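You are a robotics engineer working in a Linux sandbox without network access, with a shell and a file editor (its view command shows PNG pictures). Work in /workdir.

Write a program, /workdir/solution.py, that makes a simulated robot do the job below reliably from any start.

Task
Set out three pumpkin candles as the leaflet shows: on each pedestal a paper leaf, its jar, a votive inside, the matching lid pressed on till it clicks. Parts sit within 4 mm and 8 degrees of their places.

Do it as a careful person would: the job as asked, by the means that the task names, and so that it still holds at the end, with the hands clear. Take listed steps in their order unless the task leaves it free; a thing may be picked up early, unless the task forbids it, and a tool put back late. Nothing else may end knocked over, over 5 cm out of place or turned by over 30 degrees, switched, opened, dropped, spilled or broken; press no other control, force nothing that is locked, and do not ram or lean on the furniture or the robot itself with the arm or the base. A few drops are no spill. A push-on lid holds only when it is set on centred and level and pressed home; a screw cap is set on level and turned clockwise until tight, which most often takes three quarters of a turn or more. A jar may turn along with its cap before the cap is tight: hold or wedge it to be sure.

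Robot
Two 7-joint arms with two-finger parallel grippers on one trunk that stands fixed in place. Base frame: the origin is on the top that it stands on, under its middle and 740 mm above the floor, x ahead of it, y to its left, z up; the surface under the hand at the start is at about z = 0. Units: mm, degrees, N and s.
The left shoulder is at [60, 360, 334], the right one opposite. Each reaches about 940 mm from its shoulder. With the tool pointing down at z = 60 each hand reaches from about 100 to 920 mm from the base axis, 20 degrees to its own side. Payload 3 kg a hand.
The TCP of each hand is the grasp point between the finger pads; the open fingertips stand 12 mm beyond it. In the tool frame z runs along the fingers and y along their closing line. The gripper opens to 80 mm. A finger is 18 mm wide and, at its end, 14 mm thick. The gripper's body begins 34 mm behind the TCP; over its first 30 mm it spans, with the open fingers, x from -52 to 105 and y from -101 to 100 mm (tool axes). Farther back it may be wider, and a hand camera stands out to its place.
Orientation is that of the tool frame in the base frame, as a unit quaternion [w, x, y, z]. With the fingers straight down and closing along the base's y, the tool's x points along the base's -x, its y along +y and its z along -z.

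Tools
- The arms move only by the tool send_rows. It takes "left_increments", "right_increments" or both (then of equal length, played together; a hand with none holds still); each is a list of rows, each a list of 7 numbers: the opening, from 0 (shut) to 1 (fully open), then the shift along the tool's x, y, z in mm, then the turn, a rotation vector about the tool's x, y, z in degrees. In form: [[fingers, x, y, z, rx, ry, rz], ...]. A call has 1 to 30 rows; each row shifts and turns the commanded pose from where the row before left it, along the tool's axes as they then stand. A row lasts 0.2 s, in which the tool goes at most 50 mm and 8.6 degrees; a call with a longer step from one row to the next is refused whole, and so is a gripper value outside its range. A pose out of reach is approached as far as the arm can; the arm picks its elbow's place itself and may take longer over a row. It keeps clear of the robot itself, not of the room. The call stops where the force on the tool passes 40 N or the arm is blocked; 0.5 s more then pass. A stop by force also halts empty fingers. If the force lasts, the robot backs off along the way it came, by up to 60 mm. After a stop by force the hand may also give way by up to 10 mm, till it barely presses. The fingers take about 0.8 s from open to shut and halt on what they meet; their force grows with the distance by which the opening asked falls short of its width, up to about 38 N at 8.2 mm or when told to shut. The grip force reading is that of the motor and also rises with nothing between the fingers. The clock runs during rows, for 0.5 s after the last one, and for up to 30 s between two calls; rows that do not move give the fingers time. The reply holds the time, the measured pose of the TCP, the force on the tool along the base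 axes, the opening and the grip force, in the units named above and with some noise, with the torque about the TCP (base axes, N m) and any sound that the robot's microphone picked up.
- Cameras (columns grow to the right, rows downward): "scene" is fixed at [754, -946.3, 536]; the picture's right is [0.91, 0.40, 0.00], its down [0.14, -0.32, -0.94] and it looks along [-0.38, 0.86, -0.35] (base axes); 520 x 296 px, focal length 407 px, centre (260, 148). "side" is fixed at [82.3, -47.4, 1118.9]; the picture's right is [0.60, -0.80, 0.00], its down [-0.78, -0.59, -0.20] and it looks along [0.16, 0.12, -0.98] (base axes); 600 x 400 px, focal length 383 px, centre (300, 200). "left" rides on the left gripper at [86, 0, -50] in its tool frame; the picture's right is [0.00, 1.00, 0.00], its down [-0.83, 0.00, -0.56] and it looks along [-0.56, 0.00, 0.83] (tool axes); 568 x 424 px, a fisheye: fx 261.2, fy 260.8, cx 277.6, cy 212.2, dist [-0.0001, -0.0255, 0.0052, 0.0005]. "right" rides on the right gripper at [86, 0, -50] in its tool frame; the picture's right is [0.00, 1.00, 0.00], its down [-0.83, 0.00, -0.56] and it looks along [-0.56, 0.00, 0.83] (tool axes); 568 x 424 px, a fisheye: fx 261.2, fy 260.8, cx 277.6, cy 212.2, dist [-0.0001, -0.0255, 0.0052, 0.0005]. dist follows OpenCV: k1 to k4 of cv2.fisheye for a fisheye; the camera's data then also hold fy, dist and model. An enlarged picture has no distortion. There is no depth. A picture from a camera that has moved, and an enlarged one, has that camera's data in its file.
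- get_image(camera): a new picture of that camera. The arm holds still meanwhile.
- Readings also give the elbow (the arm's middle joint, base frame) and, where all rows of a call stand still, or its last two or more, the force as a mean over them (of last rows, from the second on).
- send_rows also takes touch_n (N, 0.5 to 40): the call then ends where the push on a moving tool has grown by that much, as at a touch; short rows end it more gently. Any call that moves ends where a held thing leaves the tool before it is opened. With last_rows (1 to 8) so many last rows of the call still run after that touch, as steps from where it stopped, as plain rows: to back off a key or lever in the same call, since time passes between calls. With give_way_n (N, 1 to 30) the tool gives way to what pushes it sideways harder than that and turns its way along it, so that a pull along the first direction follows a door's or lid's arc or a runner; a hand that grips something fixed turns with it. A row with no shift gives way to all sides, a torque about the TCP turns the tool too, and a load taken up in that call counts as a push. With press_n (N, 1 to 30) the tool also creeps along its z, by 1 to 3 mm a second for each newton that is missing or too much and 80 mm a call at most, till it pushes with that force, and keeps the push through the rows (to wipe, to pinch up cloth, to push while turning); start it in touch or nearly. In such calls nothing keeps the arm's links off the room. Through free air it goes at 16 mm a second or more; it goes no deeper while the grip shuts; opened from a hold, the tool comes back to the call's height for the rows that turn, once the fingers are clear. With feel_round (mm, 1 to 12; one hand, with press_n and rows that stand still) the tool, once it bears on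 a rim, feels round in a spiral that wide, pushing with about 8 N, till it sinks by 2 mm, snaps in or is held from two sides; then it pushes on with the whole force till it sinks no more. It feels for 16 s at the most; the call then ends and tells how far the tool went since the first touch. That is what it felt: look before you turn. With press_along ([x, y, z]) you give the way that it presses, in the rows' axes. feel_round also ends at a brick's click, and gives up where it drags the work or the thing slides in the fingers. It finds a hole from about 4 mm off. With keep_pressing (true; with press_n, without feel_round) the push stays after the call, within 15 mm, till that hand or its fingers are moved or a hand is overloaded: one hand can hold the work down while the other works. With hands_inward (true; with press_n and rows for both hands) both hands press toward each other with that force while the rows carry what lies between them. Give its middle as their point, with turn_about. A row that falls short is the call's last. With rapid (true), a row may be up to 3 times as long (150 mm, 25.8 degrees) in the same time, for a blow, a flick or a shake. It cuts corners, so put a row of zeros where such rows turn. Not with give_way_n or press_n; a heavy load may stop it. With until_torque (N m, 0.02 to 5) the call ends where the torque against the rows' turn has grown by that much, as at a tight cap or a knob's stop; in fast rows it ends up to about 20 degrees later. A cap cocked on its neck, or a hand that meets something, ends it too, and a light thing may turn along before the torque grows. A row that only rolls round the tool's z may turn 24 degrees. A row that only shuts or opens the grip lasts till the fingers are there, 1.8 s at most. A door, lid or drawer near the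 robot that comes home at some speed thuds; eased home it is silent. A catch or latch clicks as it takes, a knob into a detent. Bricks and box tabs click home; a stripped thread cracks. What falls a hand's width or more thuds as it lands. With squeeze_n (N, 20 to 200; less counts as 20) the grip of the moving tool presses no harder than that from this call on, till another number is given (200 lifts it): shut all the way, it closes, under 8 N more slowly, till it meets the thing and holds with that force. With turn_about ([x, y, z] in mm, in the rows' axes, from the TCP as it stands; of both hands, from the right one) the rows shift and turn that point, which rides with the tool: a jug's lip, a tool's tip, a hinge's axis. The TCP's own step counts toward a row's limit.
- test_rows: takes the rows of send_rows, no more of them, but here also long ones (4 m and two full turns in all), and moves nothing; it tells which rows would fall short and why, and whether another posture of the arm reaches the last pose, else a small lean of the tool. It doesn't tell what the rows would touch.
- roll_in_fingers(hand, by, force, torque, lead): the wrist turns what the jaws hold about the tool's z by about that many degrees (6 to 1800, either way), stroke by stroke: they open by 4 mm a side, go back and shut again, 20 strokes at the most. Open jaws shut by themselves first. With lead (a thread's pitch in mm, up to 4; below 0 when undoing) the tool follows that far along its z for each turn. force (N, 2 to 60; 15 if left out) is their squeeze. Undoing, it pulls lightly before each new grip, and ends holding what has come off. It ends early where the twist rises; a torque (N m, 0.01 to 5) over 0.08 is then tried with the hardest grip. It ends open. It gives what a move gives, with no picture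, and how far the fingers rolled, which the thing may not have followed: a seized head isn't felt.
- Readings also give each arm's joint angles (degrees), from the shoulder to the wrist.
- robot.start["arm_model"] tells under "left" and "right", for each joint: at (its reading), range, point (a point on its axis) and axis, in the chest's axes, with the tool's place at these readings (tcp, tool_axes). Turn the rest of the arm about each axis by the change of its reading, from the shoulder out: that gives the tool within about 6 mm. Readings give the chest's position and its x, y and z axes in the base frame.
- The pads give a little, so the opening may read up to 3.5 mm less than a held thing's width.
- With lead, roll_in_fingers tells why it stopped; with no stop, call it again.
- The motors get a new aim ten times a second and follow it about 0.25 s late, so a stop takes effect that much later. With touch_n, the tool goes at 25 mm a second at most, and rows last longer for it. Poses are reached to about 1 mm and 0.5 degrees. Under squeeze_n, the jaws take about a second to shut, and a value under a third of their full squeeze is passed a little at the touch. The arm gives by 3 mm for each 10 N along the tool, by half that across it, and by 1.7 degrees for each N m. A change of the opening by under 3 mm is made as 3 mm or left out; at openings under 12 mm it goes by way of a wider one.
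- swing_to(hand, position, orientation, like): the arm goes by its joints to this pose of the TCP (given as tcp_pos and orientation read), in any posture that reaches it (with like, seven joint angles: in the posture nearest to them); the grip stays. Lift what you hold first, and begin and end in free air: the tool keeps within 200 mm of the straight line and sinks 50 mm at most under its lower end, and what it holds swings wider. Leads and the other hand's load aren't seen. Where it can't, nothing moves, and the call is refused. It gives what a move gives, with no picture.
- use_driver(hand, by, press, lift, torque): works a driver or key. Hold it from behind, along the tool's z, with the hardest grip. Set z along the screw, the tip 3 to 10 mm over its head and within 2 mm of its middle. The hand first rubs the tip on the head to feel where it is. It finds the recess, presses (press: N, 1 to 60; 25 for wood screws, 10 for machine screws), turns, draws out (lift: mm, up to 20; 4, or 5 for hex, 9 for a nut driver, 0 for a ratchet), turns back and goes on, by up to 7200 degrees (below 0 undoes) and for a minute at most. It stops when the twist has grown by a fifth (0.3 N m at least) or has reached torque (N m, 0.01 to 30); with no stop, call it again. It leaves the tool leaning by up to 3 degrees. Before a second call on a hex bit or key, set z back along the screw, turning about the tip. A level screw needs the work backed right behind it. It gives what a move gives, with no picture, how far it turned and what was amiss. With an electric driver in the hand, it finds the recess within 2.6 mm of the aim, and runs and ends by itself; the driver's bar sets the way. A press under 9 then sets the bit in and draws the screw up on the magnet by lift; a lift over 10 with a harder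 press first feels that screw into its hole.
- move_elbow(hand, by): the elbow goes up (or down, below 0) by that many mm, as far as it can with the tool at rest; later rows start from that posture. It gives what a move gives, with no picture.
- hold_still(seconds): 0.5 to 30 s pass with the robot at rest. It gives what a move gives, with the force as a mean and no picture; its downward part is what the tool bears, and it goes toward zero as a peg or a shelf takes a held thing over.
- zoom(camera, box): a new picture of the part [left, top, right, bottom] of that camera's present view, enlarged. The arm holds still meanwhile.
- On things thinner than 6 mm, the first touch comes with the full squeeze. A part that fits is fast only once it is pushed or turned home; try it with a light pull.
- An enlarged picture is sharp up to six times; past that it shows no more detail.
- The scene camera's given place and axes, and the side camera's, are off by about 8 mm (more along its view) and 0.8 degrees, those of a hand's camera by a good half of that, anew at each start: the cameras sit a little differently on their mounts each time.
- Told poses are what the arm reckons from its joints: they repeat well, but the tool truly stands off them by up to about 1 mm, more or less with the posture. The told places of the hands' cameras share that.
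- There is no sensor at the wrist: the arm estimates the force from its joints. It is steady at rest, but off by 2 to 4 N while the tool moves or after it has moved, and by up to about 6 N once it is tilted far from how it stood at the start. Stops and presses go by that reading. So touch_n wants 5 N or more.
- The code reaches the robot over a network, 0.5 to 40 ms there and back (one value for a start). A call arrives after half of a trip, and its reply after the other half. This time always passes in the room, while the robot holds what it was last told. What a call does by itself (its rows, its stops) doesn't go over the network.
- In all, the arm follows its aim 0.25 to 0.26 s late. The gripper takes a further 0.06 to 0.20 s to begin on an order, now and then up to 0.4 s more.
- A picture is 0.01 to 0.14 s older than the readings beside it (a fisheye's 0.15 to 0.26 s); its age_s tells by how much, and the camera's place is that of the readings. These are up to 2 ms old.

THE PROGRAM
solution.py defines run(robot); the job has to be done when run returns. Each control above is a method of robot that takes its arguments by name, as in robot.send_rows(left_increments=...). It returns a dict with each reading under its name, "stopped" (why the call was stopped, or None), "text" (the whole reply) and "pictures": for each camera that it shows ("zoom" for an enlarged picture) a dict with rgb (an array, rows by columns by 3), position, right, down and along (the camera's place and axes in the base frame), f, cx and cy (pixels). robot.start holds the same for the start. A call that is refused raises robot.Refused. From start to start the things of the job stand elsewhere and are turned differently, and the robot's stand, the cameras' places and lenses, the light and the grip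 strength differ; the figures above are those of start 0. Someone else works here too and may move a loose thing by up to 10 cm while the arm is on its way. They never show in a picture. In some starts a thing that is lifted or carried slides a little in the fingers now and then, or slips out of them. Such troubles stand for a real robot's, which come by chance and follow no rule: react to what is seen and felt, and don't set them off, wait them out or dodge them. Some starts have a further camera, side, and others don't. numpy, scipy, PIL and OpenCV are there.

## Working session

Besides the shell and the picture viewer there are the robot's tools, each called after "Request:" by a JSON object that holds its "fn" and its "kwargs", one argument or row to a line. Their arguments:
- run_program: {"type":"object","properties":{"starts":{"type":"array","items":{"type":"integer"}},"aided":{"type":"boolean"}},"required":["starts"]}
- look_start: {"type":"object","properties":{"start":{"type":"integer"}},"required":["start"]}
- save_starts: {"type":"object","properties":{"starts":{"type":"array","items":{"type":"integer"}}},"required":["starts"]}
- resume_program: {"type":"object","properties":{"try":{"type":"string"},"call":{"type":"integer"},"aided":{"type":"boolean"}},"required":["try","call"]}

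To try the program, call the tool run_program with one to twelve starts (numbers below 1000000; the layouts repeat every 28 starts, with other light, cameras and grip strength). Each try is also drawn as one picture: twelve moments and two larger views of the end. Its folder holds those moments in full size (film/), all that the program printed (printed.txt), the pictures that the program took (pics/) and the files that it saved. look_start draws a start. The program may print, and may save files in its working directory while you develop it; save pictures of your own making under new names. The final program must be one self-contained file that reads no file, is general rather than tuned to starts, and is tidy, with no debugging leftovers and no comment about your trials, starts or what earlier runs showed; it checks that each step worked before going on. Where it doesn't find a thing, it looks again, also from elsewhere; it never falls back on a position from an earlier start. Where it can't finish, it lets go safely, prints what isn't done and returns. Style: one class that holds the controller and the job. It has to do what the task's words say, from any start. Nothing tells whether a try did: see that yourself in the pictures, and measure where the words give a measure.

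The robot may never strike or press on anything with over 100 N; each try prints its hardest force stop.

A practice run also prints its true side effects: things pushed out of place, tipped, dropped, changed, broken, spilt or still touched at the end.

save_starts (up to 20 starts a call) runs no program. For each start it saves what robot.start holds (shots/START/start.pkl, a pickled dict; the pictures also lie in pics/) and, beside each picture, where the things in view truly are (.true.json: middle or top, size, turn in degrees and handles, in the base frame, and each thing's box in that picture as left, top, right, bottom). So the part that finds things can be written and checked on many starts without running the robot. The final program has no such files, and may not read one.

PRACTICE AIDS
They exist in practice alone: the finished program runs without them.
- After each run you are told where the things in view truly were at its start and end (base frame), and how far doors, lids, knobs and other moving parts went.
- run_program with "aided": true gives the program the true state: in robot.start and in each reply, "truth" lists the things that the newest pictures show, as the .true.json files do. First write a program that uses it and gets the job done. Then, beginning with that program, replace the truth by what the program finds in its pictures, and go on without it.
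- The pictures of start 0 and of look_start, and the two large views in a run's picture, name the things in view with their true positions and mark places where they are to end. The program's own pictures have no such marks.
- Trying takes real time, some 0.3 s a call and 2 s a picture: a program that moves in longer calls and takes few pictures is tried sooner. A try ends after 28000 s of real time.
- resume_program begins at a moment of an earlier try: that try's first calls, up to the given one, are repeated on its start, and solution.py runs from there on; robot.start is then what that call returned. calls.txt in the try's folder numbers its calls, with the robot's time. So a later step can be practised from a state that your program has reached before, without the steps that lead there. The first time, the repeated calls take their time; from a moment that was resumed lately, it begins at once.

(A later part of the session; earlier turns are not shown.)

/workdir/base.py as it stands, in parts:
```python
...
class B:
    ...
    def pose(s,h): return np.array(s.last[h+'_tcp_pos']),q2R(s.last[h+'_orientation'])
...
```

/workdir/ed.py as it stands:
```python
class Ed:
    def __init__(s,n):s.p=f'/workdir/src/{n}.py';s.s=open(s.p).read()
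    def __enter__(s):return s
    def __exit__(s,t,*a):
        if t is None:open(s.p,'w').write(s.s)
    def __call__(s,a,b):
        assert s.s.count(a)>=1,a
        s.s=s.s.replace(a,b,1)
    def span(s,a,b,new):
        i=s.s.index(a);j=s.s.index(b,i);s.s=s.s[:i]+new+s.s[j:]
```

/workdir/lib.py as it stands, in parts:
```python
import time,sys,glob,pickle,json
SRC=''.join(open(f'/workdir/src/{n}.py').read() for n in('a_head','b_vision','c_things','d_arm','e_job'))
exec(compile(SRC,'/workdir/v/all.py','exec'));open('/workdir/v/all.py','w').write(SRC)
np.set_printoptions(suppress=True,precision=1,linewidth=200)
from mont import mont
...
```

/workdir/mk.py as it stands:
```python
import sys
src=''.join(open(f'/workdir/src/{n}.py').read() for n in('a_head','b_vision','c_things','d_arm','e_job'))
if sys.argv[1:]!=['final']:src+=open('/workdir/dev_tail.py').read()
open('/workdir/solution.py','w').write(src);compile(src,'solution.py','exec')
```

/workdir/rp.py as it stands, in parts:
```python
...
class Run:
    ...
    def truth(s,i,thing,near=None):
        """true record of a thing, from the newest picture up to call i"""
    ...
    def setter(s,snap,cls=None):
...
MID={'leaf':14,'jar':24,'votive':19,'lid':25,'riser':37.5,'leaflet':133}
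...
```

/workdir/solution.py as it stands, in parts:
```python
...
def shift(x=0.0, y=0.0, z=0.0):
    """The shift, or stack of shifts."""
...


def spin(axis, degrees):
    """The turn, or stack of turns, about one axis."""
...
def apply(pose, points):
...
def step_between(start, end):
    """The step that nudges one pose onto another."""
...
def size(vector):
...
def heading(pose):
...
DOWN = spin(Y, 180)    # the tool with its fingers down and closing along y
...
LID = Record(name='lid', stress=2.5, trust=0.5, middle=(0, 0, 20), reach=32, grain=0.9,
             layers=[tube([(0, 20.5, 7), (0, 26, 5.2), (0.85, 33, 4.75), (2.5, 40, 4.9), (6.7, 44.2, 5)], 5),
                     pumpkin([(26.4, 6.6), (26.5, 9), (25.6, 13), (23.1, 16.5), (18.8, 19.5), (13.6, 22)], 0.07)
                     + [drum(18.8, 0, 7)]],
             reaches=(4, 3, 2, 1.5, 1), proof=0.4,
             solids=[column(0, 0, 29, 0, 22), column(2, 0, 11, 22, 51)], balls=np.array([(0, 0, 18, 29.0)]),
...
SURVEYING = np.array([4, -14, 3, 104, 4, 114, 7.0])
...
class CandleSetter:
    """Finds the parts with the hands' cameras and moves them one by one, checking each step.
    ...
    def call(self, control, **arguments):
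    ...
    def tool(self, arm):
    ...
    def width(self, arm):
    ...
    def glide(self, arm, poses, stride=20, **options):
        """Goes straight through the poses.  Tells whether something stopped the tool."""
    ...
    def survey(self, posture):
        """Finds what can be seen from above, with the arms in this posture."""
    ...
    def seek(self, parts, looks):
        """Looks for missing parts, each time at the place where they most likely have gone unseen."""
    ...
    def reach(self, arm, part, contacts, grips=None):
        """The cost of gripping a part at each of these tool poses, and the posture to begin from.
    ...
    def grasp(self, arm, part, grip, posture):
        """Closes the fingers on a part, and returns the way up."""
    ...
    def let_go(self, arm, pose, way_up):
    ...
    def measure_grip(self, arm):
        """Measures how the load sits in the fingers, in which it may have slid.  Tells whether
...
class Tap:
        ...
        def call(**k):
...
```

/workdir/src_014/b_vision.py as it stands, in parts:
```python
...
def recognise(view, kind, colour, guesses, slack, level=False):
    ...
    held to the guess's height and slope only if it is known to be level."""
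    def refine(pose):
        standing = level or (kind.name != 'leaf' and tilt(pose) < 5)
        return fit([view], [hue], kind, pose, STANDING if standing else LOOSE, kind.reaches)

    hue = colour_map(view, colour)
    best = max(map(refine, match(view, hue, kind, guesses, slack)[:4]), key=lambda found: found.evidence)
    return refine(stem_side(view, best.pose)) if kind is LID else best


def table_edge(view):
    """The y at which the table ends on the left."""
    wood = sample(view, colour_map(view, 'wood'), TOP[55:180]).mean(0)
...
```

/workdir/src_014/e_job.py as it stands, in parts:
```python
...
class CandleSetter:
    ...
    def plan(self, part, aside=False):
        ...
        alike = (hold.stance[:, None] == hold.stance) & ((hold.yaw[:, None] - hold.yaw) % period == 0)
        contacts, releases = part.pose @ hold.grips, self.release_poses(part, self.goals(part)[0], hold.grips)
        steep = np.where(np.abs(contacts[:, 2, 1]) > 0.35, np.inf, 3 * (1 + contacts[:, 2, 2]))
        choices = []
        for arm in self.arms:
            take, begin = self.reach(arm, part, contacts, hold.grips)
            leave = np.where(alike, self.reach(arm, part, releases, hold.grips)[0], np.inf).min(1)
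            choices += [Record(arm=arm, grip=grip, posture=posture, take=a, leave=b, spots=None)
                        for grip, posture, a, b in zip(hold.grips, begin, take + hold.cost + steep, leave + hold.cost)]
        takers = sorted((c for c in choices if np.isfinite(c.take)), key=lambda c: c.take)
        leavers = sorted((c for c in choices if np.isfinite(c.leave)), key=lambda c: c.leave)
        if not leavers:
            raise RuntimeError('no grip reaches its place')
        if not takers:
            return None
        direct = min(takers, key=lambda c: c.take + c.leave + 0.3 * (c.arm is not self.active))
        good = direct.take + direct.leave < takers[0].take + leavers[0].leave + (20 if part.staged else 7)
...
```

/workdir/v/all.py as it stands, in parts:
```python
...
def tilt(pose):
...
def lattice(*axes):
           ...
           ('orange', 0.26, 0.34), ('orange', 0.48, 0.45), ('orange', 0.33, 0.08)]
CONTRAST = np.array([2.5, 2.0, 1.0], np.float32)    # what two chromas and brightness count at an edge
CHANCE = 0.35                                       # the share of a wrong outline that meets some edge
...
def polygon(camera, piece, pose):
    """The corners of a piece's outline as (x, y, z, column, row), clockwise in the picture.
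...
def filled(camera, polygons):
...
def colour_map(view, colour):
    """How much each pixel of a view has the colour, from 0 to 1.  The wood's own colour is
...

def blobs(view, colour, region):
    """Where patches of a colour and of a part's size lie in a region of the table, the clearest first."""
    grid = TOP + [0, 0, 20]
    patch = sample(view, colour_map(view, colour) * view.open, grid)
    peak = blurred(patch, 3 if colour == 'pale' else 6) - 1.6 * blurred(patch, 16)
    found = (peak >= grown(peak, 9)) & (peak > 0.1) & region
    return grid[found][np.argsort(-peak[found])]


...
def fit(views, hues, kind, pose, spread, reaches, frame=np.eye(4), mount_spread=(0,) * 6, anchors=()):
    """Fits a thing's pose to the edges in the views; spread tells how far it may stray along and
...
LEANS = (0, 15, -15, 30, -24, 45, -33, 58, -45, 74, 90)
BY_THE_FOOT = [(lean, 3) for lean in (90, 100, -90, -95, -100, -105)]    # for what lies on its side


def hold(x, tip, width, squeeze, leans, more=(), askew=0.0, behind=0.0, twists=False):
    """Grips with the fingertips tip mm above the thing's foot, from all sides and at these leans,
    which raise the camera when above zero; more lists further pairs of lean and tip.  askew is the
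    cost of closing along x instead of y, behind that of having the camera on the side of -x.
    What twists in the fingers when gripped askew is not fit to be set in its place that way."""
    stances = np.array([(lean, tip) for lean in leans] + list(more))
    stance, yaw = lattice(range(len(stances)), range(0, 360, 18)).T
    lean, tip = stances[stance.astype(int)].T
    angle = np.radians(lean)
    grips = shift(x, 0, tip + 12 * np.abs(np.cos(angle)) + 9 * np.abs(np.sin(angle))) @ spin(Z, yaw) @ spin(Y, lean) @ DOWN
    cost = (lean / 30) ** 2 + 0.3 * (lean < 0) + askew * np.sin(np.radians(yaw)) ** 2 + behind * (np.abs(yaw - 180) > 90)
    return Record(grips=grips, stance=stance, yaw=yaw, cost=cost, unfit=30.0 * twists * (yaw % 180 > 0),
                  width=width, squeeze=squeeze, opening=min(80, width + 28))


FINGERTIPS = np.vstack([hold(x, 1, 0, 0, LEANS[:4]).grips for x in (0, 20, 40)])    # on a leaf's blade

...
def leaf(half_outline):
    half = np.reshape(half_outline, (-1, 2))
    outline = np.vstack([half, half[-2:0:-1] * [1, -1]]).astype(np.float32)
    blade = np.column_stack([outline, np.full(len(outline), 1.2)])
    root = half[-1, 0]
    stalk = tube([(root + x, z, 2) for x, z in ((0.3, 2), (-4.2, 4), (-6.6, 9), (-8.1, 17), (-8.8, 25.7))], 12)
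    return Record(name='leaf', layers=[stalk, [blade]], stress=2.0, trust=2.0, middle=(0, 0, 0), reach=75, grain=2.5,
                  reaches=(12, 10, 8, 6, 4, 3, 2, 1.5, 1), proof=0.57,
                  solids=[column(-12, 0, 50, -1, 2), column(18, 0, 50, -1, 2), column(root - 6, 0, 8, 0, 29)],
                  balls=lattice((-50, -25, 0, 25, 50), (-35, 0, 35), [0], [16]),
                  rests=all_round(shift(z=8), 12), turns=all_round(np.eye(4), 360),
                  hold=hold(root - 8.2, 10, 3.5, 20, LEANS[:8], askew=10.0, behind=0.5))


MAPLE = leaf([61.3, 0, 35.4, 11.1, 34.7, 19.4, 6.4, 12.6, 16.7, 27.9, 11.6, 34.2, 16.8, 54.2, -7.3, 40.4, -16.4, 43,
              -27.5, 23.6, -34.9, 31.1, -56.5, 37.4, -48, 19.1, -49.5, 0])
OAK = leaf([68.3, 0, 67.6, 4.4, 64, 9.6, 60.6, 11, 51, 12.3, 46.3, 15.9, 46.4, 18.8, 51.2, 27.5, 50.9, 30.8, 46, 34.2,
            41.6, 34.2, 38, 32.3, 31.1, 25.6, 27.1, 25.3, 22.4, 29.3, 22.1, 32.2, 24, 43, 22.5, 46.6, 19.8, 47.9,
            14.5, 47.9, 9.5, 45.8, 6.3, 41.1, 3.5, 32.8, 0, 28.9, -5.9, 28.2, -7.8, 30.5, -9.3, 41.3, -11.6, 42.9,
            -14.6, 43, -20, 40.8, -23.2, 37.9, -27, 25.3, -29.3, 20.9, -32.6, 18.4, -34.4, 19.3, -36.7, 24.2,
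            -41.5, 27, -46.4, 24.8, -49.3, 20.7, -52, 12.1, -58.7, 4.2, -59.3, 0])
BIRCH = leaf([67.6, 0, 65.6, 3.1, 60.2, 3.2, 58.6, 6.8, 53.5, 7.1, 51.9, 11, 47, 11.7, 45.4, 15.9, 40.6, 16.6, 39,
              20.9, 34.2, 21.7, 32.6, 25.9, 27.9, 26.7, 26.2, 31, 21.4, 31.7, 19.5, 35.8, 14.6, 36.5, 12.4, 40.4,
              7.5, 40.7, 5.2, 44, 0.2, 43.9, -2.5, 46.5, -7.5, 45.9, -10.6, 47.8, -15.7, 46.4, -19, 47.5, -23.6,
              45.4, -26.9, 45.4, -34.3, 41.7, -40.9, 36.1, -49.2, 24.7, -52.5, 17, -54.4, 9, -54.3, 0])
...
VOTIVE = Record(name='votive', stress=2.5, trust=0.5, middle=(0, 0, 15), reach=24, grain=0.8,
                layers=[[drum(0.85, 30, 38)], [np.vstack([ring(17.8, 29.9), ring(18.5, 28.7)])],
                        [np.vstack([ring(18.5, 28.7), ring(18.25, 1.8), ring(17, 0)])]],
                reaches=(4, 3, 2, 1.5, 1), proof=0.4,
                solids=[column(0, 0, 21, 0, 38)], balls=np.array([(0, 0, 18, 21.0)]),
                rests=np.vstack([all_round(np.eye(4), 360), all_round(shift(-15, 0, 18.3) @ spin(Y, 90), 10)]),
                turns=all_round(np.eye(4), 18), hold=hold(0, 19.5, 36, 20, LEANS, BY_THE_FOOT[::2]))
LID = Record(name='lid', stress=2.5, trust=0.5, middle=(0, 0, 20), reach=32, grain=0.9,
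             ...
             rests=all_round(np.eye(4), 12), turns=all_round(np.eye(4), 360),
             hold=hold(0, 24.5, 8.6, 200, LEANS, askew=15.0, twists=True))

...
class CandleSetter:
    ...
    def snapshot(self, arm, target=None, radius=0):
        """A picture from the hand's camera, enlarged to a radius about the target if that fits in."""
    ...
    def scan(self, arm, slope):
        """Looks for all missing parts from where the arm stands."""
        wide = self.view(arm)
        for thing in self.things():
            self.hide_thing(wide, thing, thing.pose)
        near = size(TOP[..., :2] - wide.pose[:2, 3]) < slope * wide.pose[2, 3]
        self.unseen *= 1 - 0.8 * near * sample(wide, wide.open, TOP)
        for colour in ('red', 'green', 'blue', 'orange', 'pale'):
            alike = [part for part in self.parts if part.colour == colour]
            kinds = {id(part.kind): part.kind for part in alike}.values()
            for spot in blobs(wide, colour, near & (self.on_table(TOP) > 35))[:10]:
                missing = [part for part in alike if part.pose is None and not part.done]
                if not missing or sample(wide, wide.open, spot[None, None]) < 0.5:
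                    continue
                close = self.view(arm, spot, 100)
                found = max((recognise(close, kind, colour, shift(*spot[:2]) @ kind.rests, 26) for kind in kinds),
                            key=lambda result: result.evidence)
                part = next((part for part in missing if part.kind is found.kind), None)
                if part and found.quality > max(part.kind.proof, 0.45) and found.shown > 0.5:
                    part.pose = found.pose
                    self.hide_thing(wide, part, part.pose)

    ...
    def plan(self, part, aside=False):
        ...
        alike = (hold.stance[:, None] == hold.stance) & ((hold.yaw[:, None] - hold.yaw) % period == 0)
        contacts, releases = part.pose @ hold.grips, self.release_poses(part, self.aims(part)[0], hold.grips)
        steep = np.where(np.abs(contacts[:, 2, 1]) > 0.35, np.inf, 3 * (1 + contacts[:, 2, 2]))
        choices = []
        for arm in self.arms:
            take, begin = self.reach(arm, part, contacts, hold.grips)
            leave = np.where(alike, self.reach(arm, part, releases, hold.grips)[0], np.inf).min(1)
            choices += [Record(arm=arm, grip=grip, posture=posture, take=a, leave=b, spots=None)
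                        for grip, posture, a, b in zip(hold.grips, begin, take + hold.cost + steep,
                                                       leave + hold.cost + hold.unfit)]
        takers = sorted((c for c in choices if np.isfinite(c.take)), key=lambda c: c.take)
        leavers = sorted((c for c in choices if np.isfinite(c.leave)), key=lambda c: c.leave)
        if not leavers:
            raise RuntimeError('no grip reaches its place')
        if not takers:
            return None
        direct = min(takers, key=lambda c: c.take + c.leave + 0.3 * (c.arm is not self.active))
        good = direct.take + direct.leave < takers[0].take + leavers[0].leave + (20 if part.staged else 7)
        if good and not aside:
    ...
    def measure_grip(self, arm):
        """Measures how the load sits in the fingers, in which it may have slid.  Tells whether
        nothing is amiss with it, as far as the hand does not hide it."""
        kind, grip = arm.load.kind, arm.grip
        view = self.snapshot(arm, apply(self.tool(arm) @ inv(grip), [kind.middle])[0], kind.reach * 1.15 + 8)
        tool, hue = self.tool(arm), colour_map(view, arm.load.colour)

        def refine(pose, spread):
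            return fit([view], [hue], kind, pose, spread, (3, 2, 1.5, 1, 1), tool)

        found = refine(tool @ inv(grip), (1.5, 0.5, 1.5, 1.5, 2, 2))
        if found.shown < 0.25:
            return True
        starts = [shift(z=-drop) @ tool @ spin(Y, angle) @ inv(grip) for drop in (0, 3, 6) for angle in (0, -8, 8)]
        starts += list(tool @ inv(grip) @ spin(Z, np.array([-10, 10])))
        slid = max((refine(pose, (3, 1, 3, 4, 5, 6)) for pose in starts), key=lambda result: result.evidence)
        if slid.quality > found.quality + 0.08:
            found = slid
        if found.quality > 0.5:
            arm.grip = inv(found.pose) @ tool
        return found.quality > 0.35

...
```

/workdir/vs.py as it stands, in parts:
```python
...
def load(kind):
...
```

View /workdir/v/show.png

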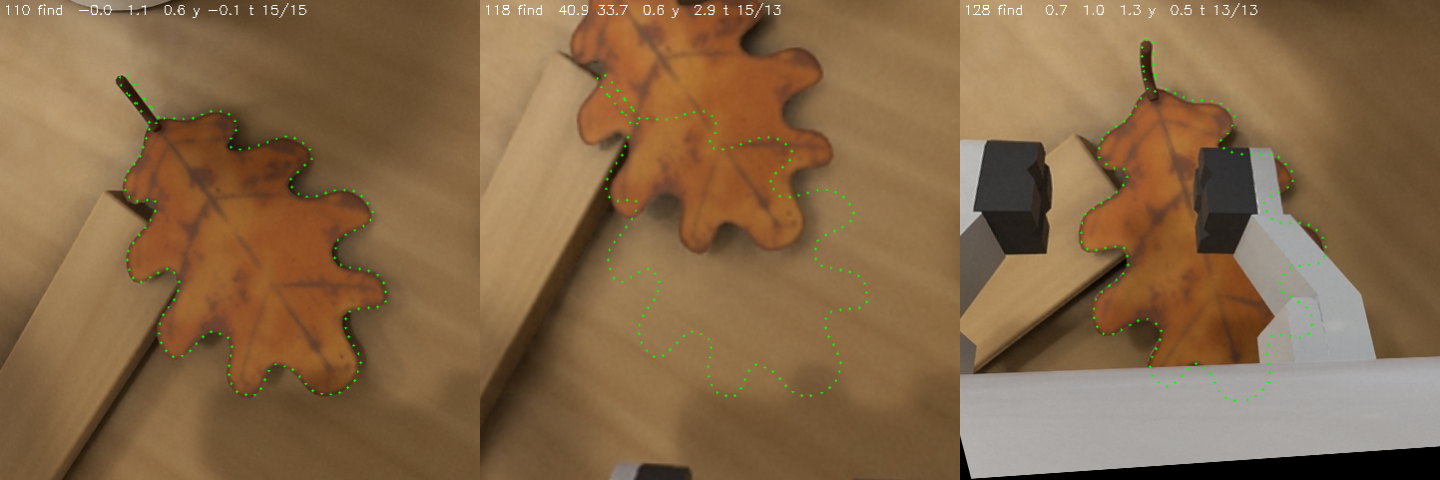

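```bash
cd /workdir; cat > x_lid.py <<'EOF'
def _run(self):
    self.survey(SURVEYING)
    lids=[p for p in self.parts if p.kind is LID and p.pose is not None];k=0
    for lean in (0,45):
      for yaw in (36,72,90,126,306):
        for stem in (12,17,22):
            a=np.radians(lean)
            R=spin(Y,stem)@spin(Z,yaw)@spin(Y,lean)@DOWN
            z=24.5+12*abs(R[2,2])+9*abs(R[2,0])
            grip=shift(1.6,0,z)@R
            ch=[]
            for p in lids:
                for arm in self.arms:
                    c,b=self.reach(arm,p,(p.pose@grip)[None],grip[None]);ch.append((c[0]+3*(arm is not self.active),b[0],arm,p))
            c,b,arm,p=min(ch,key=lambda t:t[0])
            if np.isinf(c):print('skip',lean,yaw,stem);continue
            try:
                up=self.grasp(arm,p,grip,b);P0=p.pose
                self.glide(arm,up[:1])
                self.call('hold_still',seconds=.5)
                P=self.tool(arm)@inv(arm.grip)
                self.measure_grip(arm);M=self.tool(arm)@inv(arm.grip)
                r=self.robot.log[-1][2]
                t=min((t for t in r['truth'] if 'lid' in t['name']),key=lambda t:size(np.array(t['centre'])-P[:3,3]))
                d=inv(P)[:3,:3]@(np.array(t['centre'])-apply(P,[(0,0,25)])[0]);dy=(t['yaw']-heading(P)+180)%360-180
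                print(f"l{lean} y{yaw} s{stem} w{self.width(arm):.1f} tw {dy:.1f} ti {t['tilt']:.0f} d {d.round(1)} m {step_between(np.eye(4),inv(P)@M).round(0)}")
                self.glide(arm,[shift(z=7)@P0@grip]);self.glide(arm,[shift(z=-2)@P0@grip],2,touch_n=6)
                self.let_go(arm,P0,up)
            except RuntimeError as x:
                print(lean,yaw,stem,x);arm.load=None
                if p.pose is None:self.seek([p],2)
CandleSetter.run=_run
EOF
python mk.py; cat x_lid.py >> solution.py
```

```text
(no output)
```

Request:
{"fn": "run_program", "kwargs": {
  "starts": [50],
  "aided": true
}}

```text
start 50: the program ran to its end; ended at 532 s after 469 calls; force stops 0; side effects: none; picture: runs/016_start50/film.png
truly, at the start (base frame, mm): grey candle riser middle [347.0, 56.0, 38.0], turned -89.0 degrees; red maple paper leaf middle [548.0, 463.0, 23.0], turned -176.0 degrees; white pumpkin jar middle [211.0, 14.0, 24.0], turned -26.0 degrees; votive candle middle [471.0, 62.0, 19.0], turned 88.0 degrees; orange oak paper leaf middle [183.0, 479.0, 25.0], turned 65.0 degrees; blue pumpkin jar middle [110.0, 94.0, 24.0], turned 72.0 degrees; votive candle middle [366.0, -377.0, 19.0], turned 144.0 degrees; green birch paper leaf middle [362.0, 418.0, 30.0], turned -95.0 degrees; orange pumpkin jar middle [109.0, 221.0, 24.0], turned -130.0 degrees; votive candle middle [196.0, -146.0, 19.0], turned 9.0 degrees; white jar lid middle [461.0, -185.0, 25.0], turned 108.0 degrees; blue jar lid middle [429.0, -286.0, 25.0], turned -142.0 degrees; orange jar lid middle [509.0, -53.0, 25.0], turned -5.0 degrees; candle leaflet middle [664.0, 107.0, 133.0], turned -86.0 degrees; leaf rest middle [366.0, 422.0, 8.0], turned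 -97.0 degrees
truly, at the end (base frame, mm): grey candle riser middle [347.0, 56.0, 38.0], turned -89.0 degrees; red maple paper leaf middle [548.0, 463.0, 23.0], turned -176.0 degrees; white pumpkin jar middle [211.0, 14.0, 24.0], turned -26.0 degrees; votive candle middle [471.0, 62.0, 19.0], turned 88.0 degrees; orange oak paper leaf middle [183.0, 479.0, 25.0], turned 65.0 degrees; blue pumpkin jar middle [110.0, 94.0, 24.0], turned 72.0 degrees; votive candle middle [366.0, -377.0, 19.0], turned 144.0 degrees; green birch paper leaf middle [362.0, 418.0, 30.0], turned -95.0 degrees; orange pumpkin jar middle [109.0, 221.0, 24.0], turned -130.0 degrees; votive candle middle [196.0, -146.0, 19.0], turned 9.0 degrees; white jar lid middle [460.0, -187.0, 25.0], turned 108.0 degrees; blue jar lid middle [404.0, -205.0, 25.0], turned -140.0 degrees; orange jar lid middle [509.0, -53.0, 25.0], turned -5.0 degrees; candle leaflet middle [664.0, 107.0, 133.0], turned -86.0 degrees
l0 y36 s12 w9.3 tw 2.3 ti 3 d [0.5 0.4 1.4] m [ 1. -0.  1. -0. -1.  4.]
l0 y36 s17 w9.3 tw 0.4 ti 1 d [ 0.   1.3 -0.2] m [-0.  0.  0. -1. -0. -0.]
l0 y36 s22 w9.3 tw 0.2 ti 1 d [0.2 1.1 0.5] m [-0.  1. -0. -2. -0. -1.]
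l0 y72 s12 w10.2 tw 1.3 ti 3 d [-0.4  1.3  0.7] m [ 0. -0.  1. -2. -2.  1.]
l0 y72 s17 w9.9 tw 1.4 ti 0 d [-1.1  1.2 -0.7] m [-1.  1.  0. -1. -1.  0.]
l0 y72 s22 w9.9 tw 2.1 ti 3 d [-1.   0.9 -0.3] m [ -2.  -3.  -1. -11.   2.  -2.]
l0 y90 s12 w10.2 tw 1.4 ti 2 d [-0.7  1.   0.6] m [-0.  1.  0. -1. -1.  0.]
l0 y90 s17 w10.2 tw 0.3 ti 2 d [-1.3  0.9  0.4] m [-1.  1. -1. -1. -1. -1.]
l0 y90 s22 w9.9 tw 0.4 ti 6 d [-1.   0.6  0.4] m [ 0.  0.  0.  0. -0.  0.]
0 126 12 the blue lid is not where it was
l0 y126 s17 w9.6 tw -0.4 ti 1 d [-1.7 -0.6  0.7] m [-0.  0.  0. -0. -1. -0.]
l0 y126 s22 w9.6 tw -2.5 ti 4 d [-1.7 -1.1  1.4] m [-2.  1.  0.  2. -2. -9.]
l0 y306 s12 w9.6 tw -0.1 ti 4 d [ 0.1 -0.3  0.9] m [ 1. -1. -2. -0.  2.  1.]
l0 y306 s17 w9.6 tw 0.6 ti 1 d [-0.2 -1.1  0.1] m [-0. -1.  1.  0. -3.  1.]
l0 y306 s22 w9.6 tw -1.0 ti 3 d [-1.3 -0.9  1.1] m [-2. -1. -1.  3.  1. -0.]
skip 45 36 12
skip 45 36 17
skip 45 36 22
l45 y72 s12 w10.2 tw 1.0 ti 4 d [-0.7  0.5  1.4] m [ 1.  1.  0. -0. -0. -0.]
l45 y72 s17 w9.9 tw 0.6 ti 1 d [-1.7  0.2 -0.3] m [-1.  0. -0. -1. -1. -1.]
l45 y72 s22 w9.3 tw -0.1 ti 1 d [-1.9  0.3 -0.5] m [-2.  0. -1. -1. -1. -1.]
l45 y90 s12 w10.8 tw 0.5 ti 3 d [-1.8  0.6  0.9] m [-0.  1.  0. -1. -1. -1.]
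l45 y90 s17 w10.2 tw 0.4 ti 1 d [-1.7 -0.2  0.5] m [-1.  0. -1. -2. -2. -1.]
l45 y90 s22 w9.6 tw -0.5 ti 1 d [-2.9  0.2  0.2] m [-1.  0. -1. -1. -3. -3.]
l45 y126 s12 w9.9 tw -0.8 ti 3 d [-1.4 -0.6  1.7] m [-0.  0.  0. -0.  1. -0.]
l45 y126 s17 w9.6 tw 0.8 ti 0 d [-1.6 -0.6  0.9] m [-2.  0. -2. -1.  1.  1.]
l45 y126 s22 w9.6 tw 1.3 ti 2 d [-1.8 -1.3  1.9] m [-1.  0. -0. -0.  1.  0.]
skip 45 306 12
l45 y306 s17 w9.9 tw 0.1 ti 1 d [-0.5 -1.2  2. ] m [-1. -1. -2.  2. -1. -0.]
l45 y306 s22 w9.6 tw 1.6 ti 2 d [-0.7 -1.3  2.5] m [ 0.  0.  0. -0. -0. -0.]
```

```bash
cd /workdir; cat > t_grip2.py <<'EOF'
from rp import *
out=[]
for d in sorted(glob.glob('runs/01[3-6]_*')):
    R=Run(d)
    for e in R.events:
        if e['name']!='measure_grip':continue
        c=R.setter(e['before']);arm=c.arms[e['args'][0][1]];p=arm.load
        if p is None:continue
        kind,grip=p.kind,arm.grip
        view=c.snapshot(arm,apply(c.tool(arm)@inv(grip),[kind.middle])[0],kind.reach*1.15+8)
        tool,hue=c.tool(arm),colour_map(view,p.colour);P=tool@inv(grip);t=R.truth(e['after']['n'],p,P)
        if t is None:continue
        refine=lambda pose,spread:fit([view],[hue],kind,pose,spread,(3,2,1.5,1,1),tool)
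        f=refine(P,(1.5,0.5,1.5,1.5,2,2))
        starts=[shift(z=-drop)@tool@spin(Y,a)@inv(grip) for drop in(0,3,6) for a in(0,-8,8)]+list(P@spin(Z,np.array([-10,10])))
        s=max((refine(q,(3,1,3,4,5,6)) for q in starts),key=lambda r:r.evidence)
        def E(pose):
            x={id(MAPLE):.6,id(OAK):-.8,id(BIRCH):1}.get(id(kind),0);dd=apply(pose,[(x,0,MID[kind.name])])[0]-t['centre'];per=360/len(kind.turns)
            return [size(dd[:2]),dd[2],0 if kind is VOTIVE else (heading(pose)-t['yaw']+per/2)%per-per/2,tilt(pose)-t['tilt']]
        out.append(dict(run=d[5:],n=e['after']['n'],kind=kind.name,shown=f.shown,qf=f.quality,qs=s.quality,b=E(P),f=E(f.pose),s=E(s.pose),askew=abs(grip[0,1])>.1 and kind is LID and '016' not in d))
pickle.dump(out,open('v/grip2.pkl','wb'))
EOF
python t_grip2.py; python - <<'EOF'
import pickle,numpy as np
np.set_printoptions(suppress=True,precision=1,linewidth=200)
O=[o for o in pickle.load(open('/workdir/v/grip2.pkl','rb')) if not o['askew']]
for k in('leaf','jar','candle','votive','lid'):
    o=[x for x in O if x['kind']==k]
    if not o:continue
    print(k,len(o),'hidden',sum(x['shown']<.25 for x in o),'lowq',[round(x['qf'],2) for x in o if x['shown']>=.25 and x['qf']<.5])
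    o=[x for x in o if x['shown']>=.25]
    for w in 'bfs':print('  ',w,np.sqrt(np.mean(np.square([x[w] for x in o]),0)).round(2))
    for x in o:
        if x['qs']>x['qf']+.06 or x['b'][0]>2.8 or abs(x['b'][1])>2.5 or abs(x['b'][3])>3.5:print('    ',x['run'],x['n'],f"sh {x['shown']:.2f} q {x['qf']:.2f} {x['qs']:.2f}",np.array(x['b']),np.array(x['f']),np.array(x['s']))
EOF
```

```text
leaf 92 hidden 23 lowq [np.float64(0.28), np.float64(0.46), np.float64(0.47), np.float64(0.37)]
   b [1.4 1.3 0.7 1.9]
   f [1.2 1.  0.4 1.6]
   s [1.1 1.2 0.3 0.6]
     013_start60 65 sh 0.77 q 0.90 0.95 [ 0.3  5.2 -0.4 -2.7] [ 0.2  2.3 -0.3 -1.5] [ 0.3  1.9 -0.3 -0.9]
     013_start60 90 sh 0.60 q 0.65 0.75 [ 0.6 -1.3  0.6 -1.9] [ 0.4  1.1  0.1 -0.7] [ 0.7  1.7  0.4 -0.7]
     013_start75 164 sh 0.52 q 0.68 0.81 [0.6 0.2 0.1 0.4] [1.2 0.8 0.5 0.7] [ 1.6  0.9 -0.1  0.1]
     013_start75 231 sh 0.68 q 0.28 0.92 [ 0.9 -0.3 -0.8 -8.7] [ 1.4 -0.1 -0.8 -8.4] [ 1.6  1.1 -0.2  0.1]
     013_start75 303 sh 0.80 q 0.93 0.94 [ 2.8 -0.3 -0.5  0.2] [1.2 0.4 0.1 0.5] [1.2 0.5 0.1 0.5]
     014_start103 164 sh 0.71 q 0.59 0.90 [ 1.6  0.3 -0.  -6.8] [ 3.6 -0.3  0.2 -5. ] [ 2.9  1.2 -0.2 -0.5]
     014_start103 222 sh 0.80 q 0.53 0.94 [ 2.3  2.9  1.9 -1.8] [ 1.7  2.9  0.4 -1.2] [ 0.9  0.6 -0.2  0.4]
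     014_start103 286 sh 0.58 q 0.66 0.90 [ 1.6  0.  -0.8  0. ] [ 0.8  0.5 -0.1  1.2] [ 1.1  0.4 -0.2  0.3]
     014_start106 91 sh 0.71 q 0.46 0.85 [ 1.2 -2.1  0.6 -0.8] [ 0.6 -1.2  0.5 -0.6] [ 0.4  1.5 -0.5  1.2]
     014_start106 165 sh 0.52 q 0.81 0.88 [ 1.5  0.8 -1.1  0.3] [ 2.3  0.2 -0.1  0.8] [ 2.5 -0.  -0.2  0.4]
     014_start108 94 sh 0.71 q 0.47 0.89 [ 0.6 -2.   0.2  0.3] [ 0.5 -1.8 -0.2  1.2] [0.3 1.5 0.2 0.6]
     014_start85 92 sh 0.67 q 0.53 0.53 [ 1.8 -0.3 -0.3 -3.8] [ 0.6 -0.6 -0.2 -3.6] [ 0.4 -5.3 -0.  -2.6]
     014_start88 65 sh 0.79 q 0.92 0.94 [ 1.   3.  -0.6  0.1] [ 0.6  2.9 -0.   0.7] [ 0.6  2.9 -0.   0.7]
     014_start88 91 sh 0.63 q 0.37 0.77 [ 0.7 -1.2 -0.5 -0.8] [ 0.5  0.9 -0.5 -0.5] [ 0.3  2.6 -0.2  0.3]
     014_start93 67 sh 0.75 q 0.74 0.90 [ 1.7 -0.6 -2.  -1.9] [ 1.5 -1.  -0.4 -0.5] [ 1.6 -0.4 -0.5 -0. ]
     014_start99 70 sh 0.61 q 0.70 0.86 [ 3.  -0.1  1.4  0.1] [2.1 0.8 0.9 0.4] [2.1 0.9 0.5 0.4]
     014_start99 192 sh 0.48 q 0.60 0.82 [1.1 0.3 1.1 0.2] [1.5 0.4 1.5 1.2] [1.6 0.7 1.1 0.7]
     015_start47 173 sh 0.69 q 0.53 0.92 [ 0.7 -0.4 -1.  -7.9] [ 0.9  0.7  0.5 -5.9] [ 0.4 -0.4 -0.2 -0. ]
jar 67 hidden 0 lowq []
   b [18.7 15.2  2.7 10.5]
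   f [18.8 15.1  2.7 10.5]
   s [18.8 15.1  3.  10.6]
     013_start60 221 sh 0.55 q 0.66 0.72 [1.3 0.  0.6 0. ] [ 1.1 -0.6  0.2  1.1] [ 1.2 -0.4 -1.3  0.9]
     013_start60 245 sh 0.54 q 0.58 0.64 [ 1.4  0.  -2.7  0.2] [ 1.4 -0.8 -3.1  0.6] [ 1.7 -2.1 -2.7  1.8]
     013_start60 269 sh 0.56 q 0.72 0.79 [ 1.1 -0.1 -0.8  0.2] [ 1.2 -0.4 -1.5  1.5] [ 1.4 -0.5 -1.9  1.1]
     013_start60 293 sh 0.55 q 0.62 0.75 [ 1.3  0.1 -2.5  0. ] [ 1.  -0.5 -2.4  1. ] [ 1.2 -0.1 -1.5  0.8]
     013_start66 173 sh 0.77 q 0.53 0.64 [ 0.3 -0.3 -0.1  0.2] [ 0.7  0.6 -0.4  0.8] [ 2.7  2.2 -1.1  1.9]
     013_start66 197 sh 0.66 q 0.58 0.65 [ 2.   0.2 -2.   0.2] [ 0.8  1.2 -1.8  0.5] [ 1.1  1.3 -1.1  0.6]
     013_start66 225 sh 0.74 q 0.52 0.59 [ 1.1  0.2 -4.1  0.2] [ 1.6  0.9 -3.9  0.2] [ 1.4  1.1 -2.   1. ]
     013_start79 282 sh 0.76 q 0.66 0.75 [ 0.8  2.1 -3.9 -0.9] [ 1.3  0.9 -3.5  0. ] [ 0.8 -0.3 -2.9  0.5]
     014_start103 509 sh 0.75 q 0.70 0.79 [1.4 0.  2.  0.1] [1.3 0.6 2.2 1. ] [1.6 0.6 3.3 1. ]
     014_start103 538 sh 0.76 q 0.67 0.78 [ 1.1 -0.1 -1.1  0.2] [ 1.6  0.6 -0.9  0.6] [1.2 1.  1.9 0.9]
     014_start103 567 sh 0.75 q 0.69 0.79 [ 1.4 -0.3 -2.1  0.2] [ 1.4  0.8 -2.1  0.6] [1.  1.1 5.  0.9]
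     014_start103 596 sh 0.75 q 0.69 0.78 [ 0.9 -0.3 -0.9  0.1] [ 1.4  0.  -0.6  0.6] [1.5 0.3 2.1 0.9]
     014_start106 189 sh 0.79 q 0.55 0.73 [ 0.8  0.1 -0.7  0.1] [ 0.9  0.1 -1.5  1. ] [ 2.5  0.7 -1.7  0.3]
     014_start106 224 sh 0.79 q 0.57 0.64 [ 1.8  0.2 -3.4  0.1] [ 1.8 -0.3 -2.9  0.5] [ 2.8 -0.3 -2.   1.3]
     014_start93 180 sh 0.54 q 0.65 0.72 [0.5 0.5 0.1 0.1] [ 1.3  0.7 -0.8  1.7] [ 1.7  0.3 -2.5  1.1]
     014_start93 207 sh 0.55 q 0.67 0.76 [ 0.5 -0.5 -1.   0.1] [ 0.5 -0.4 -1.1  1.2] [ 0.9 -0.4 -1.3  0.6]
     014_start99 263 sh 0.76 q 0.74 0.82 [ 0.6 -0.1  3.2  0.1] [1.4 0.3 2.4 0.5] [1.5 0.4 0.4 0.4]
     014_start99 325 sh 0.78 q 0.75 0.81 [ 0.6 -0.1  0.   0.2] [ 1.1 -0.   0.5  0.5] [1.5 0.1 0.7 0.4]
     015_start32 156 sh 0.66 q 0.75 0.75 [153.1 123.9 -17.6 -85.9] [153.3 123.7 -17.4 -85.8] [153.3 123.7 -17.1 -85.7]
     015_start47 274 sh 0.61 q 0.58 0.64 [ 3.6  2.   3.  -1.6] [ 2.6  2.3  2.3 -0.9] [ 3.1  1.1 -0.6  5.9]
votive 49 hidden 0 lowq [np.float64(0.33), np.float64(0.49)]
   b [0.8 0.5 0.  0.2]
   f [1.  0.5 0.  0.8]
   s [1.1 0.5 0.  1. ]
     014_start106 420 sh 0.82 q 0.33 0.78 [0.9 0.2 0.  0.3] [0.7 0.5 0.  0.5] [2.3 0.6 0.  0.5]
     014_start106 445 sh 0.80 q 0.55 0.85 [ 0.9 -0.3  0.   0.2] [1.  0.  0.  1.6] [1.6 0.6 0.  0.5]
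     014_start93 285 sh 0.79 q 0.81 0.88 [ 0.5 -0.   0.   0.2] [ 0.9 -0.1  0.   0.8] [ 1.  -0.   0.   0.3]
     014_start99 437 sh 0.76 q 0.49 0.81 [0.7 0.3 0.  0.2] [1.1 0.6 0.  1.8] [0.6 0.7 0.  0.6]
lid 70 hidden 0 lowq [np.float64(0.36), np.float64(0.37), np.float64(0.44), np.float64(0.37), np.float64(0.36), np.float64(0.33), np.float64(0.38), np.float64(0.44), np.float64(0.31), np.float64(0.43), np.float64(0.48), np.float64(0.42), np.float64(0.48), np.float64(0.49), np.float64(0.42), np.float64(0.46)]
   b [1.5 0.7 1.1 1.4]
   f [1.2 0.8 1.1 1.3]
   s [1.4 2.  2.  2. ]
     013_start60 411 sh 0.36 q 0.54 0.69 [ 2.2 -0.4 -0.7  0.1] [ 1.3  0.1 -1.1  0.8] [ 1.8 -0.1 -1.6  1.8]
     013_start66 396 sh 0.32 q 0.60 0.76 [ 1.   0.  -1.1 -0.7] [ 1.4 -0.  -0.3  0.1] [ 2.3  0.  -2.   1.9]
     013_start66 424 sh 0.38 q 0.80 0.82 [ 3.  -0.3 -2.1 -0.7] [ 0.9  0.7 -1.7 -0.4] [ 0.8  0.6 -1.3 -0.3]
     013_start75 590 sh 0.34 q 0.61 0.80 [ 2.4  0.1 -0.7  0.3] [ 2.1  0.7 -0.9  1.2] [ 1.6 -0.3 -2.1  2.9]
     014_start103 707 sh 0.34 q 0.75 0.77 [ 3.1  0.2 -0.7  0.2] [ 2.3  0.6 -0.7  0.9] [ 2.3  0.2 -0.2  2.5]
     014_start103 762 sh 0.33 q 0.64 0.72 [ 0.1  0.1 -1.   0.1] [ 0.9  0.7 -1.   1.1] [ 1.3 -1.4 -1.4  0.9]
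     014_start106 499 sh 0.38 q 0.36 0.78 [ 3.6  0.  -1.5  0.3] [ 2.2  1.  -1.7  0.9] [ 2.5  1.2 -1.4  0.9]
     014_start106 525 sh 0.40 q 0.37 0.74 [ 0.9 -1.3 -2.5  0.2] [ 0.1 -1.6 -2.5  0.3] [ 3.   0.7 -1.7  2.2]
     014_start106 550 sh 0.38 q 0.44 0.63 [ 0.7 -0.1 -1.2  0.1] [ 0.2  0.4 -1.5  0.8] [ 2.2 -2.5 -2.   5.3]
     014_start106 575 sh 0.36 q 0.37 0.69 [ 1.7 -0.4 -0.5  0.2] [ 0.9 -0.3 -0.7  0.7] [ 2.4  1.1 -0.6  2.3]
     014_start85 388 sh 0.35 q 0.72 0.79 [ 0.6 -0.  -0.6 -0.7] [ 1.1  0.2 -0.3  0. ] [ 0.7 -0.5 -0.3  1.7]
     014_start85 415 sh 0.36 q 0.55 0.68 [ 0.1 -0.8 -2.5 -0.8] [ 0.9  0.5 -2.2  0.1] [ 1.5  0.7 -2.8  0.4]
     014_start89 349 sh 0.38 q 0.70 0.76 [ 2.8  0.2 -0.2  0.1] [ 1.8  0.6 -0.5  0.7] [ 1.9  0.8 -0.9  0.8]
     014_start93 315 sh 0.36 q 0.63 0.78 [ 1.5  0.1 -0.9  0.2] [ 0.9  0.2 -1.1  1.4] [ 1.3  0.2 -2.2  1.2]
     014_start93 372 sh 0.39 q 0.60 0.76 [ 1.2 -0.8 -1.2  0.2] [ 0.9 -0.4 -1.5  1.2] [ 1.5 -0.  -1.3  1.3]
     014_start99 461 sh 0.36 q 0.73 0.80 [0.5 0.1 0.1 0.2] [ 0.3  0.9 -0.4  0.6] [ 0.2  1.1 -0.9  0.7]
     014_start99 516 sh 0.37 q 0.61 0.76 [ 0.4 -0.5 -1.6  0.1] [ 1.1  0.  -1.9  0.6] [ 1.6  0.1 -1.8  1.1]
     015_start47 577 sh 0.32 q 0.55 0.66 [ 1.  -1.  -1.1  0.2] [ 1.7 -0.3 -1.5  1.1] [ 2.1 -0.5 -3.4  0.8]
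     015_start52 392 sh 0.33 q 0.61 0.69 [ 0.9 -0.1 -0.6  0.1] [ 1.6  0.1 -1.2  0.4] [ 1.7 -2.4 -1.4  1.6]
     016_start50 65 sh 0.42 q 0.63 0.74 [ 0.7 -1.4 -2.3 -2.6] [ 1.  -1.3 -1.8 -2.3] [ 0.7 -0.4  1.4 -2. ]
     016_start50 97 sh 0.37 q 0.55 0.68 [ 1.1 -0.4 -0.2 -0.6] [ 0.4 -1.1 -0.1  0.5] [ 1.  -0.8 -1.1  1.6]
     016_start50 113 sh 0.41 q 0.64 0.81 [ 1.3 -0.7 -1.3 -2.5] [ 0.5 -1.  -0.9 -1.8] [ 0.7 -0.1 -0.7  0.1]
     016_start50 129 sh 0.41 q 0.65 0.78 [ 1.7  0.8 -1.4  0.6] [ 0.3  0.4 -1.9  1.9] [ 0.   0.8 -1.1  2.1]
     016_start50 145 sh 0.47 q 0.36 0.59 [ 1.3  0.3 -2.1 -2.5] [ 0.8 -0.1 -2.2 -2. ] [ 1.  -1.3 -4.2  8.3]
     016_start50 177 sh 0.47 q 0.33 0.60 [ 1.6 -0.4 -0.3 -1.4] [ 1.1 -0.9 -0.2 -1. ] [ 1.  -1.8 -1.4 -0.1]
     016_start50 193 sh 0.46 q 0.38 0.45 [ 1.1 -0.4 -0.4 -5.5] [ 1.2  0.  -0.3 -5.1] [ 1.7 -1.5 -9.6 -3.1]
     016_start50 233 sh 0.44 q 0.44 0.58 [ 2.  -1.4  2.5 -3.7] [ 2.1 -0.7  2.6 -2.9] [ 1.6 -1.1 -6.7 -1.7]
     016_start50 249 sh 0.41 q 0.51 0.64 [ 0.3 -0.9  0.1 -3.7] [ 0.9 -1.3 -0.5 -3.5] [ 1.8 -3.   0.8 -2.2]
     016_start50 265 sh 0.39 q 0.66 0.75 [ 1.1 -0.1 -0.6 -0.8] [ 0.2  0.2 -0.6  0.3] [1.  0.7 0.3 1.9]
     016_start50 281 sh 0.44 q 0.31 0.60 [ 1.5 -1.1  1.  -2.9] [ 1.1 -1.5  0.8 -2.2] [ 1.3 -1.8  1.   0.5]
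     016_start50 300 sh 0.38 q 0.66 0.59 [ 0.9 -1.4 -1.  -3.5] [ 1.2 -0.9 -1.3 -3.4] [ 1.2 -3.6 -2.8  2.4]
     016_start50 316 sh 0.38 q 0.43 0.70 [ 1.7  0.3 -0.6 -0.4] [ 1.3 -0.1 -0.8  0.3] [ 0.7  0.  -1.6  1.1]
     016_start50 332 sh 0.38 q 0.48 0.75 [1.9 0.5 0.1 0.2] [ 1.3  0.5 -0.1  1.1] [ 0.7 -0.3 -1.   0.5]
     016_start50 364 sh 0.40 q 0.42 0.74 [ 1.7 -0.5 -0.4 -0.4] [ 1.6 -0.8 -0.5  0.2] [ 1.1 -1.6 -1.7  1.6]
     016_start50 380 sh 0.40 q 0.48 0.68 [ 2.9 -0.2  0.5 -0.4] [ 3.1 -0.3  0.3 -0.7] [ 0.9 -1.3 -2.7  2.3]
     016_start50 412 sh 0.45 q 0.49 0.64 [ 1.7 -0.9 -0.8  0.6] [ 2.2 -1.  -0.7  0.8] [ 1.4 -2.9  0.2  1.4]
     016_start50 447 sh 0.38 q 0.42 0.68 [ 1.4 -2.  -0.1 -0.5] [ 0.6 -1.8  0.1  0.6] [ 0.9 -3.6 -0.4  1.2]
     016_start50 463 sh 0.32 q 0.46 0.54 [ 1.5 -2.5 -1.6 -1.8] [ 0.9 -2.5 -1.3 -0.9] [ 1.  -6.1 -0.6 -0. ]
```

```bash
cd /workdir; python - <<'EOF'
from ed import Ed
with Ed('c_things') as r:
    r.span("def hold(","FINGERTIPS =",'''def hold(x, tip, width, squeeze, leans, more=(), askew=0.0, behind=0.0, slant=0.0, play=1.5):
    """Grips with the fingertips tip mm above the thing's foot, from all sides and at these leans,
    which raise the camera when above zero; more lists further pairs of lean and tip.  askew is the
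    cost of closing along x instead of y, behind that of having the camera on the side of -x.
    The fingers close squarely on a stem that slants toward x, and it turns by about play in them."""
    stances = np.array([(lean, tip) for lean in leans] + list(more))
    stance, yaw = lattice(range(len(stances)), range(0, 360, 18)).T
    lean, tip = stances[stance.astype(int)].T
    across = np.sin(np.radians(yaw))
    height = tip + 12 * np.abs(np.cos(np.radians(lean))) + 9 * np.abs(np.sin(np.radians(lean)))
    grips = shift(x, 0, height) @ spin(Z, yaw) @ spin(X, slant * across) @ spin(Y, lean) @ DOWN
    cost = (lean / 30) ** 2 + 0.3 * (lean < 0) + askew * across ** 2 + behind * (np.abs(yaw - 180) > 90)
    return Record(grips=grips, stance=stance, yaw=yaw, cost=cost, width=width, squeeze=squeeze, play=play,
                  opening=min(80, width + 28))


''')
    r("askew=10.0, behind=0.5))","askew=10.0, behind=0.5, play=5.0))")
    r("hold=hold(0, 24.5, 8.6, 200, LEANS, askew=15.0, twists=True))","hold=hold(3, 24.5, 9.2, 200, LEANS, askew=6.0, slant=17.0))")
    r("BY_THE_FOOT = [(lean, 3) for lean in (90, 100, -90, -95, -100, -105)]    # for what lies on its side",
      "BY_THE_FOOT = [(90, 3), (100, 3), (-90, 3), (-95, 3), (-100, 3), (-105, 3), (-120, 6), (-135, 6)]    # of what lies")
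    r("BY_THE_FOOT[::2]","BY_THE_FOOT")
with Ed('b_vision') as r:
    r("def blobs(",'''def colour_of(view, kind, pose):
    """The colour of a thing in a view.  Pale counts little, as any glaze shows it in its sheen."""
    cover = filled(view, [polygon(view, piece, pose) for piece in sum(kind.layers, [])]) * view.open
    return max(COLOURS, key=lambda colour: (colour_map(view, colour) * cover).sum() * (0.4 if colour == 'pale' else 1))


def blobs(''')
    r("CONTRAST =","COLOURS = ('red', 'green', 'blue', 'orange', 'pale')\nCONTRAST =")
with Ed('e_job') as r:
    r("for colour in ('red', 'green', 'blue', 'orange', 'pale'):","for colour in COLOURS:")
    r("                if part and found.quality > max(part.kind.proof, 0.45) and found.shown > 0.5:\n",
      "                if (part and found.quality > max(part.kind.proof, 0.45) and found.shown > 0.5\n                        and colour_of(close, part.kind, found.pose) == colour):\n")
    r("""                        for grip, posture, a, b in zip(hold.grips, begin, take + hold.cost + steep,
                                                       leave + hold.cost + hold.unfit)]""",
      """                        for grip, posture, a, b in zip(hold.grips, begin, take + hold.cost + steep, leave + hold.cost)]""")
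    r(" + hold.cost + hold.unfit\n"," + hold.cost\n")
    r.span("        def refine(pose, spread):\n            return fit([view], [hue], kind, pose, spread, (3, 2, 1.5, 1, 1), tool)","        if found.quality > 0.5:",
'''        def refine(pose):
            return fit([view], [hue], kind, pose, (2, 1, 2) + (kind.hold.play,) * 3, (3, 2, 1.5, 1, 1), tool)

        found = refine(tool @ inv(grip))
        if found.shown < 0.25:
            return True
        starts = [shift(z=-drop) @ tool @ spin(Y, angle) @ inv(grip) for drop in (0, 3, 6) for angle in (0, -8, 8)]
        slid = max(map(refine, starts[1:]), key=lambda result: result.evidence)
        if slid.quality > found.quality + 0.15:
            found = slid
''')
s=open('t_grip2.py').read()
s=s.replace("f=refine(P,(1.5,0.5,1.5,1.5,2,2))","SP=(2,1,2)+(kind.hold.play,)*3;f=refine(P,SP)").replace("+list(P@spin(Z,np.array([-10,10])))","[1:]").replace("refine(q,(3,1,3,4,5,6))","refine(q,SP)")
s=s.replace("        kind,grip=p.kind,arm.grip\n","        if '016' in d:arm.grip=shift(1.4)@arm.grip\n        kind,grip=p.kind,arm.grip\n")
s+='''
O=[o for o in out if not o['askew'] and o['b'][0]<30]
for k in('leaf','jar','votive','lid'):
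    o=[x for x in O if x['kind']==k]
    print(k,len(o),'hidden',sum(x['shown']<.25 for x in o),'lowq',[round(float(x['qf']),2) for x in o if x['shown']>=.25 and x['qf']<.5])
    o=[x for x in o if x['shown']>=.25]
    for w in 'bfs':print('  ',w,np.sqrt(np.mean(np.square([x[w] for x in o]),0)).round(2))
    for x in o:
        if x['qs']>x['qf']+.12:print('    ',x['run'],x['n'],f"sh {x['shown']:.2f} q {x['qf']:.2f} {x['qs']:.2f}",np.array(x['b']),np.array(x['f']),np.array(x['s']))
'''
open('t_grip2.py','w').write(s)
EOF
python t_grip2.py
```

```text
leaf 92 hidden 23 lowq [0.3]
   b [1.4 1.3 0.7 1.9]
   f [1.1 1.  0.4 1.1]
   s [1.3 3.  0.5 2. ]
     013_start75 231 sh 0.68 q 0.30 0.93 [ 0.9 -0.3 -0.8 -8.7] [ 1.3 -0.  -1.6 -7.1] [ 1.6  1.2 -0.3  0.1]
jar 66 hidden 0 lowq []
   b [1.1 0.5 1.7 0.3]
   f [1.3 0.7 1.6 0.7]
   s [1.4 1.7 1.7 5.3]
votive 49 hidden 0 lowq []
   b [0.8 0.5 0.  0.2]
   f [1.1 0.5 0.  0.6]
   s [1.1 0.6 0.  3.2]
lid 70 hidden 0 lowq [0.48, 0.46, 0.44]
   b [1.4 0.7 1.1 1.4]
   f [1.1 0.8 1.1 1.3]
   s [1.4 2.9 1.4 4.8]
```

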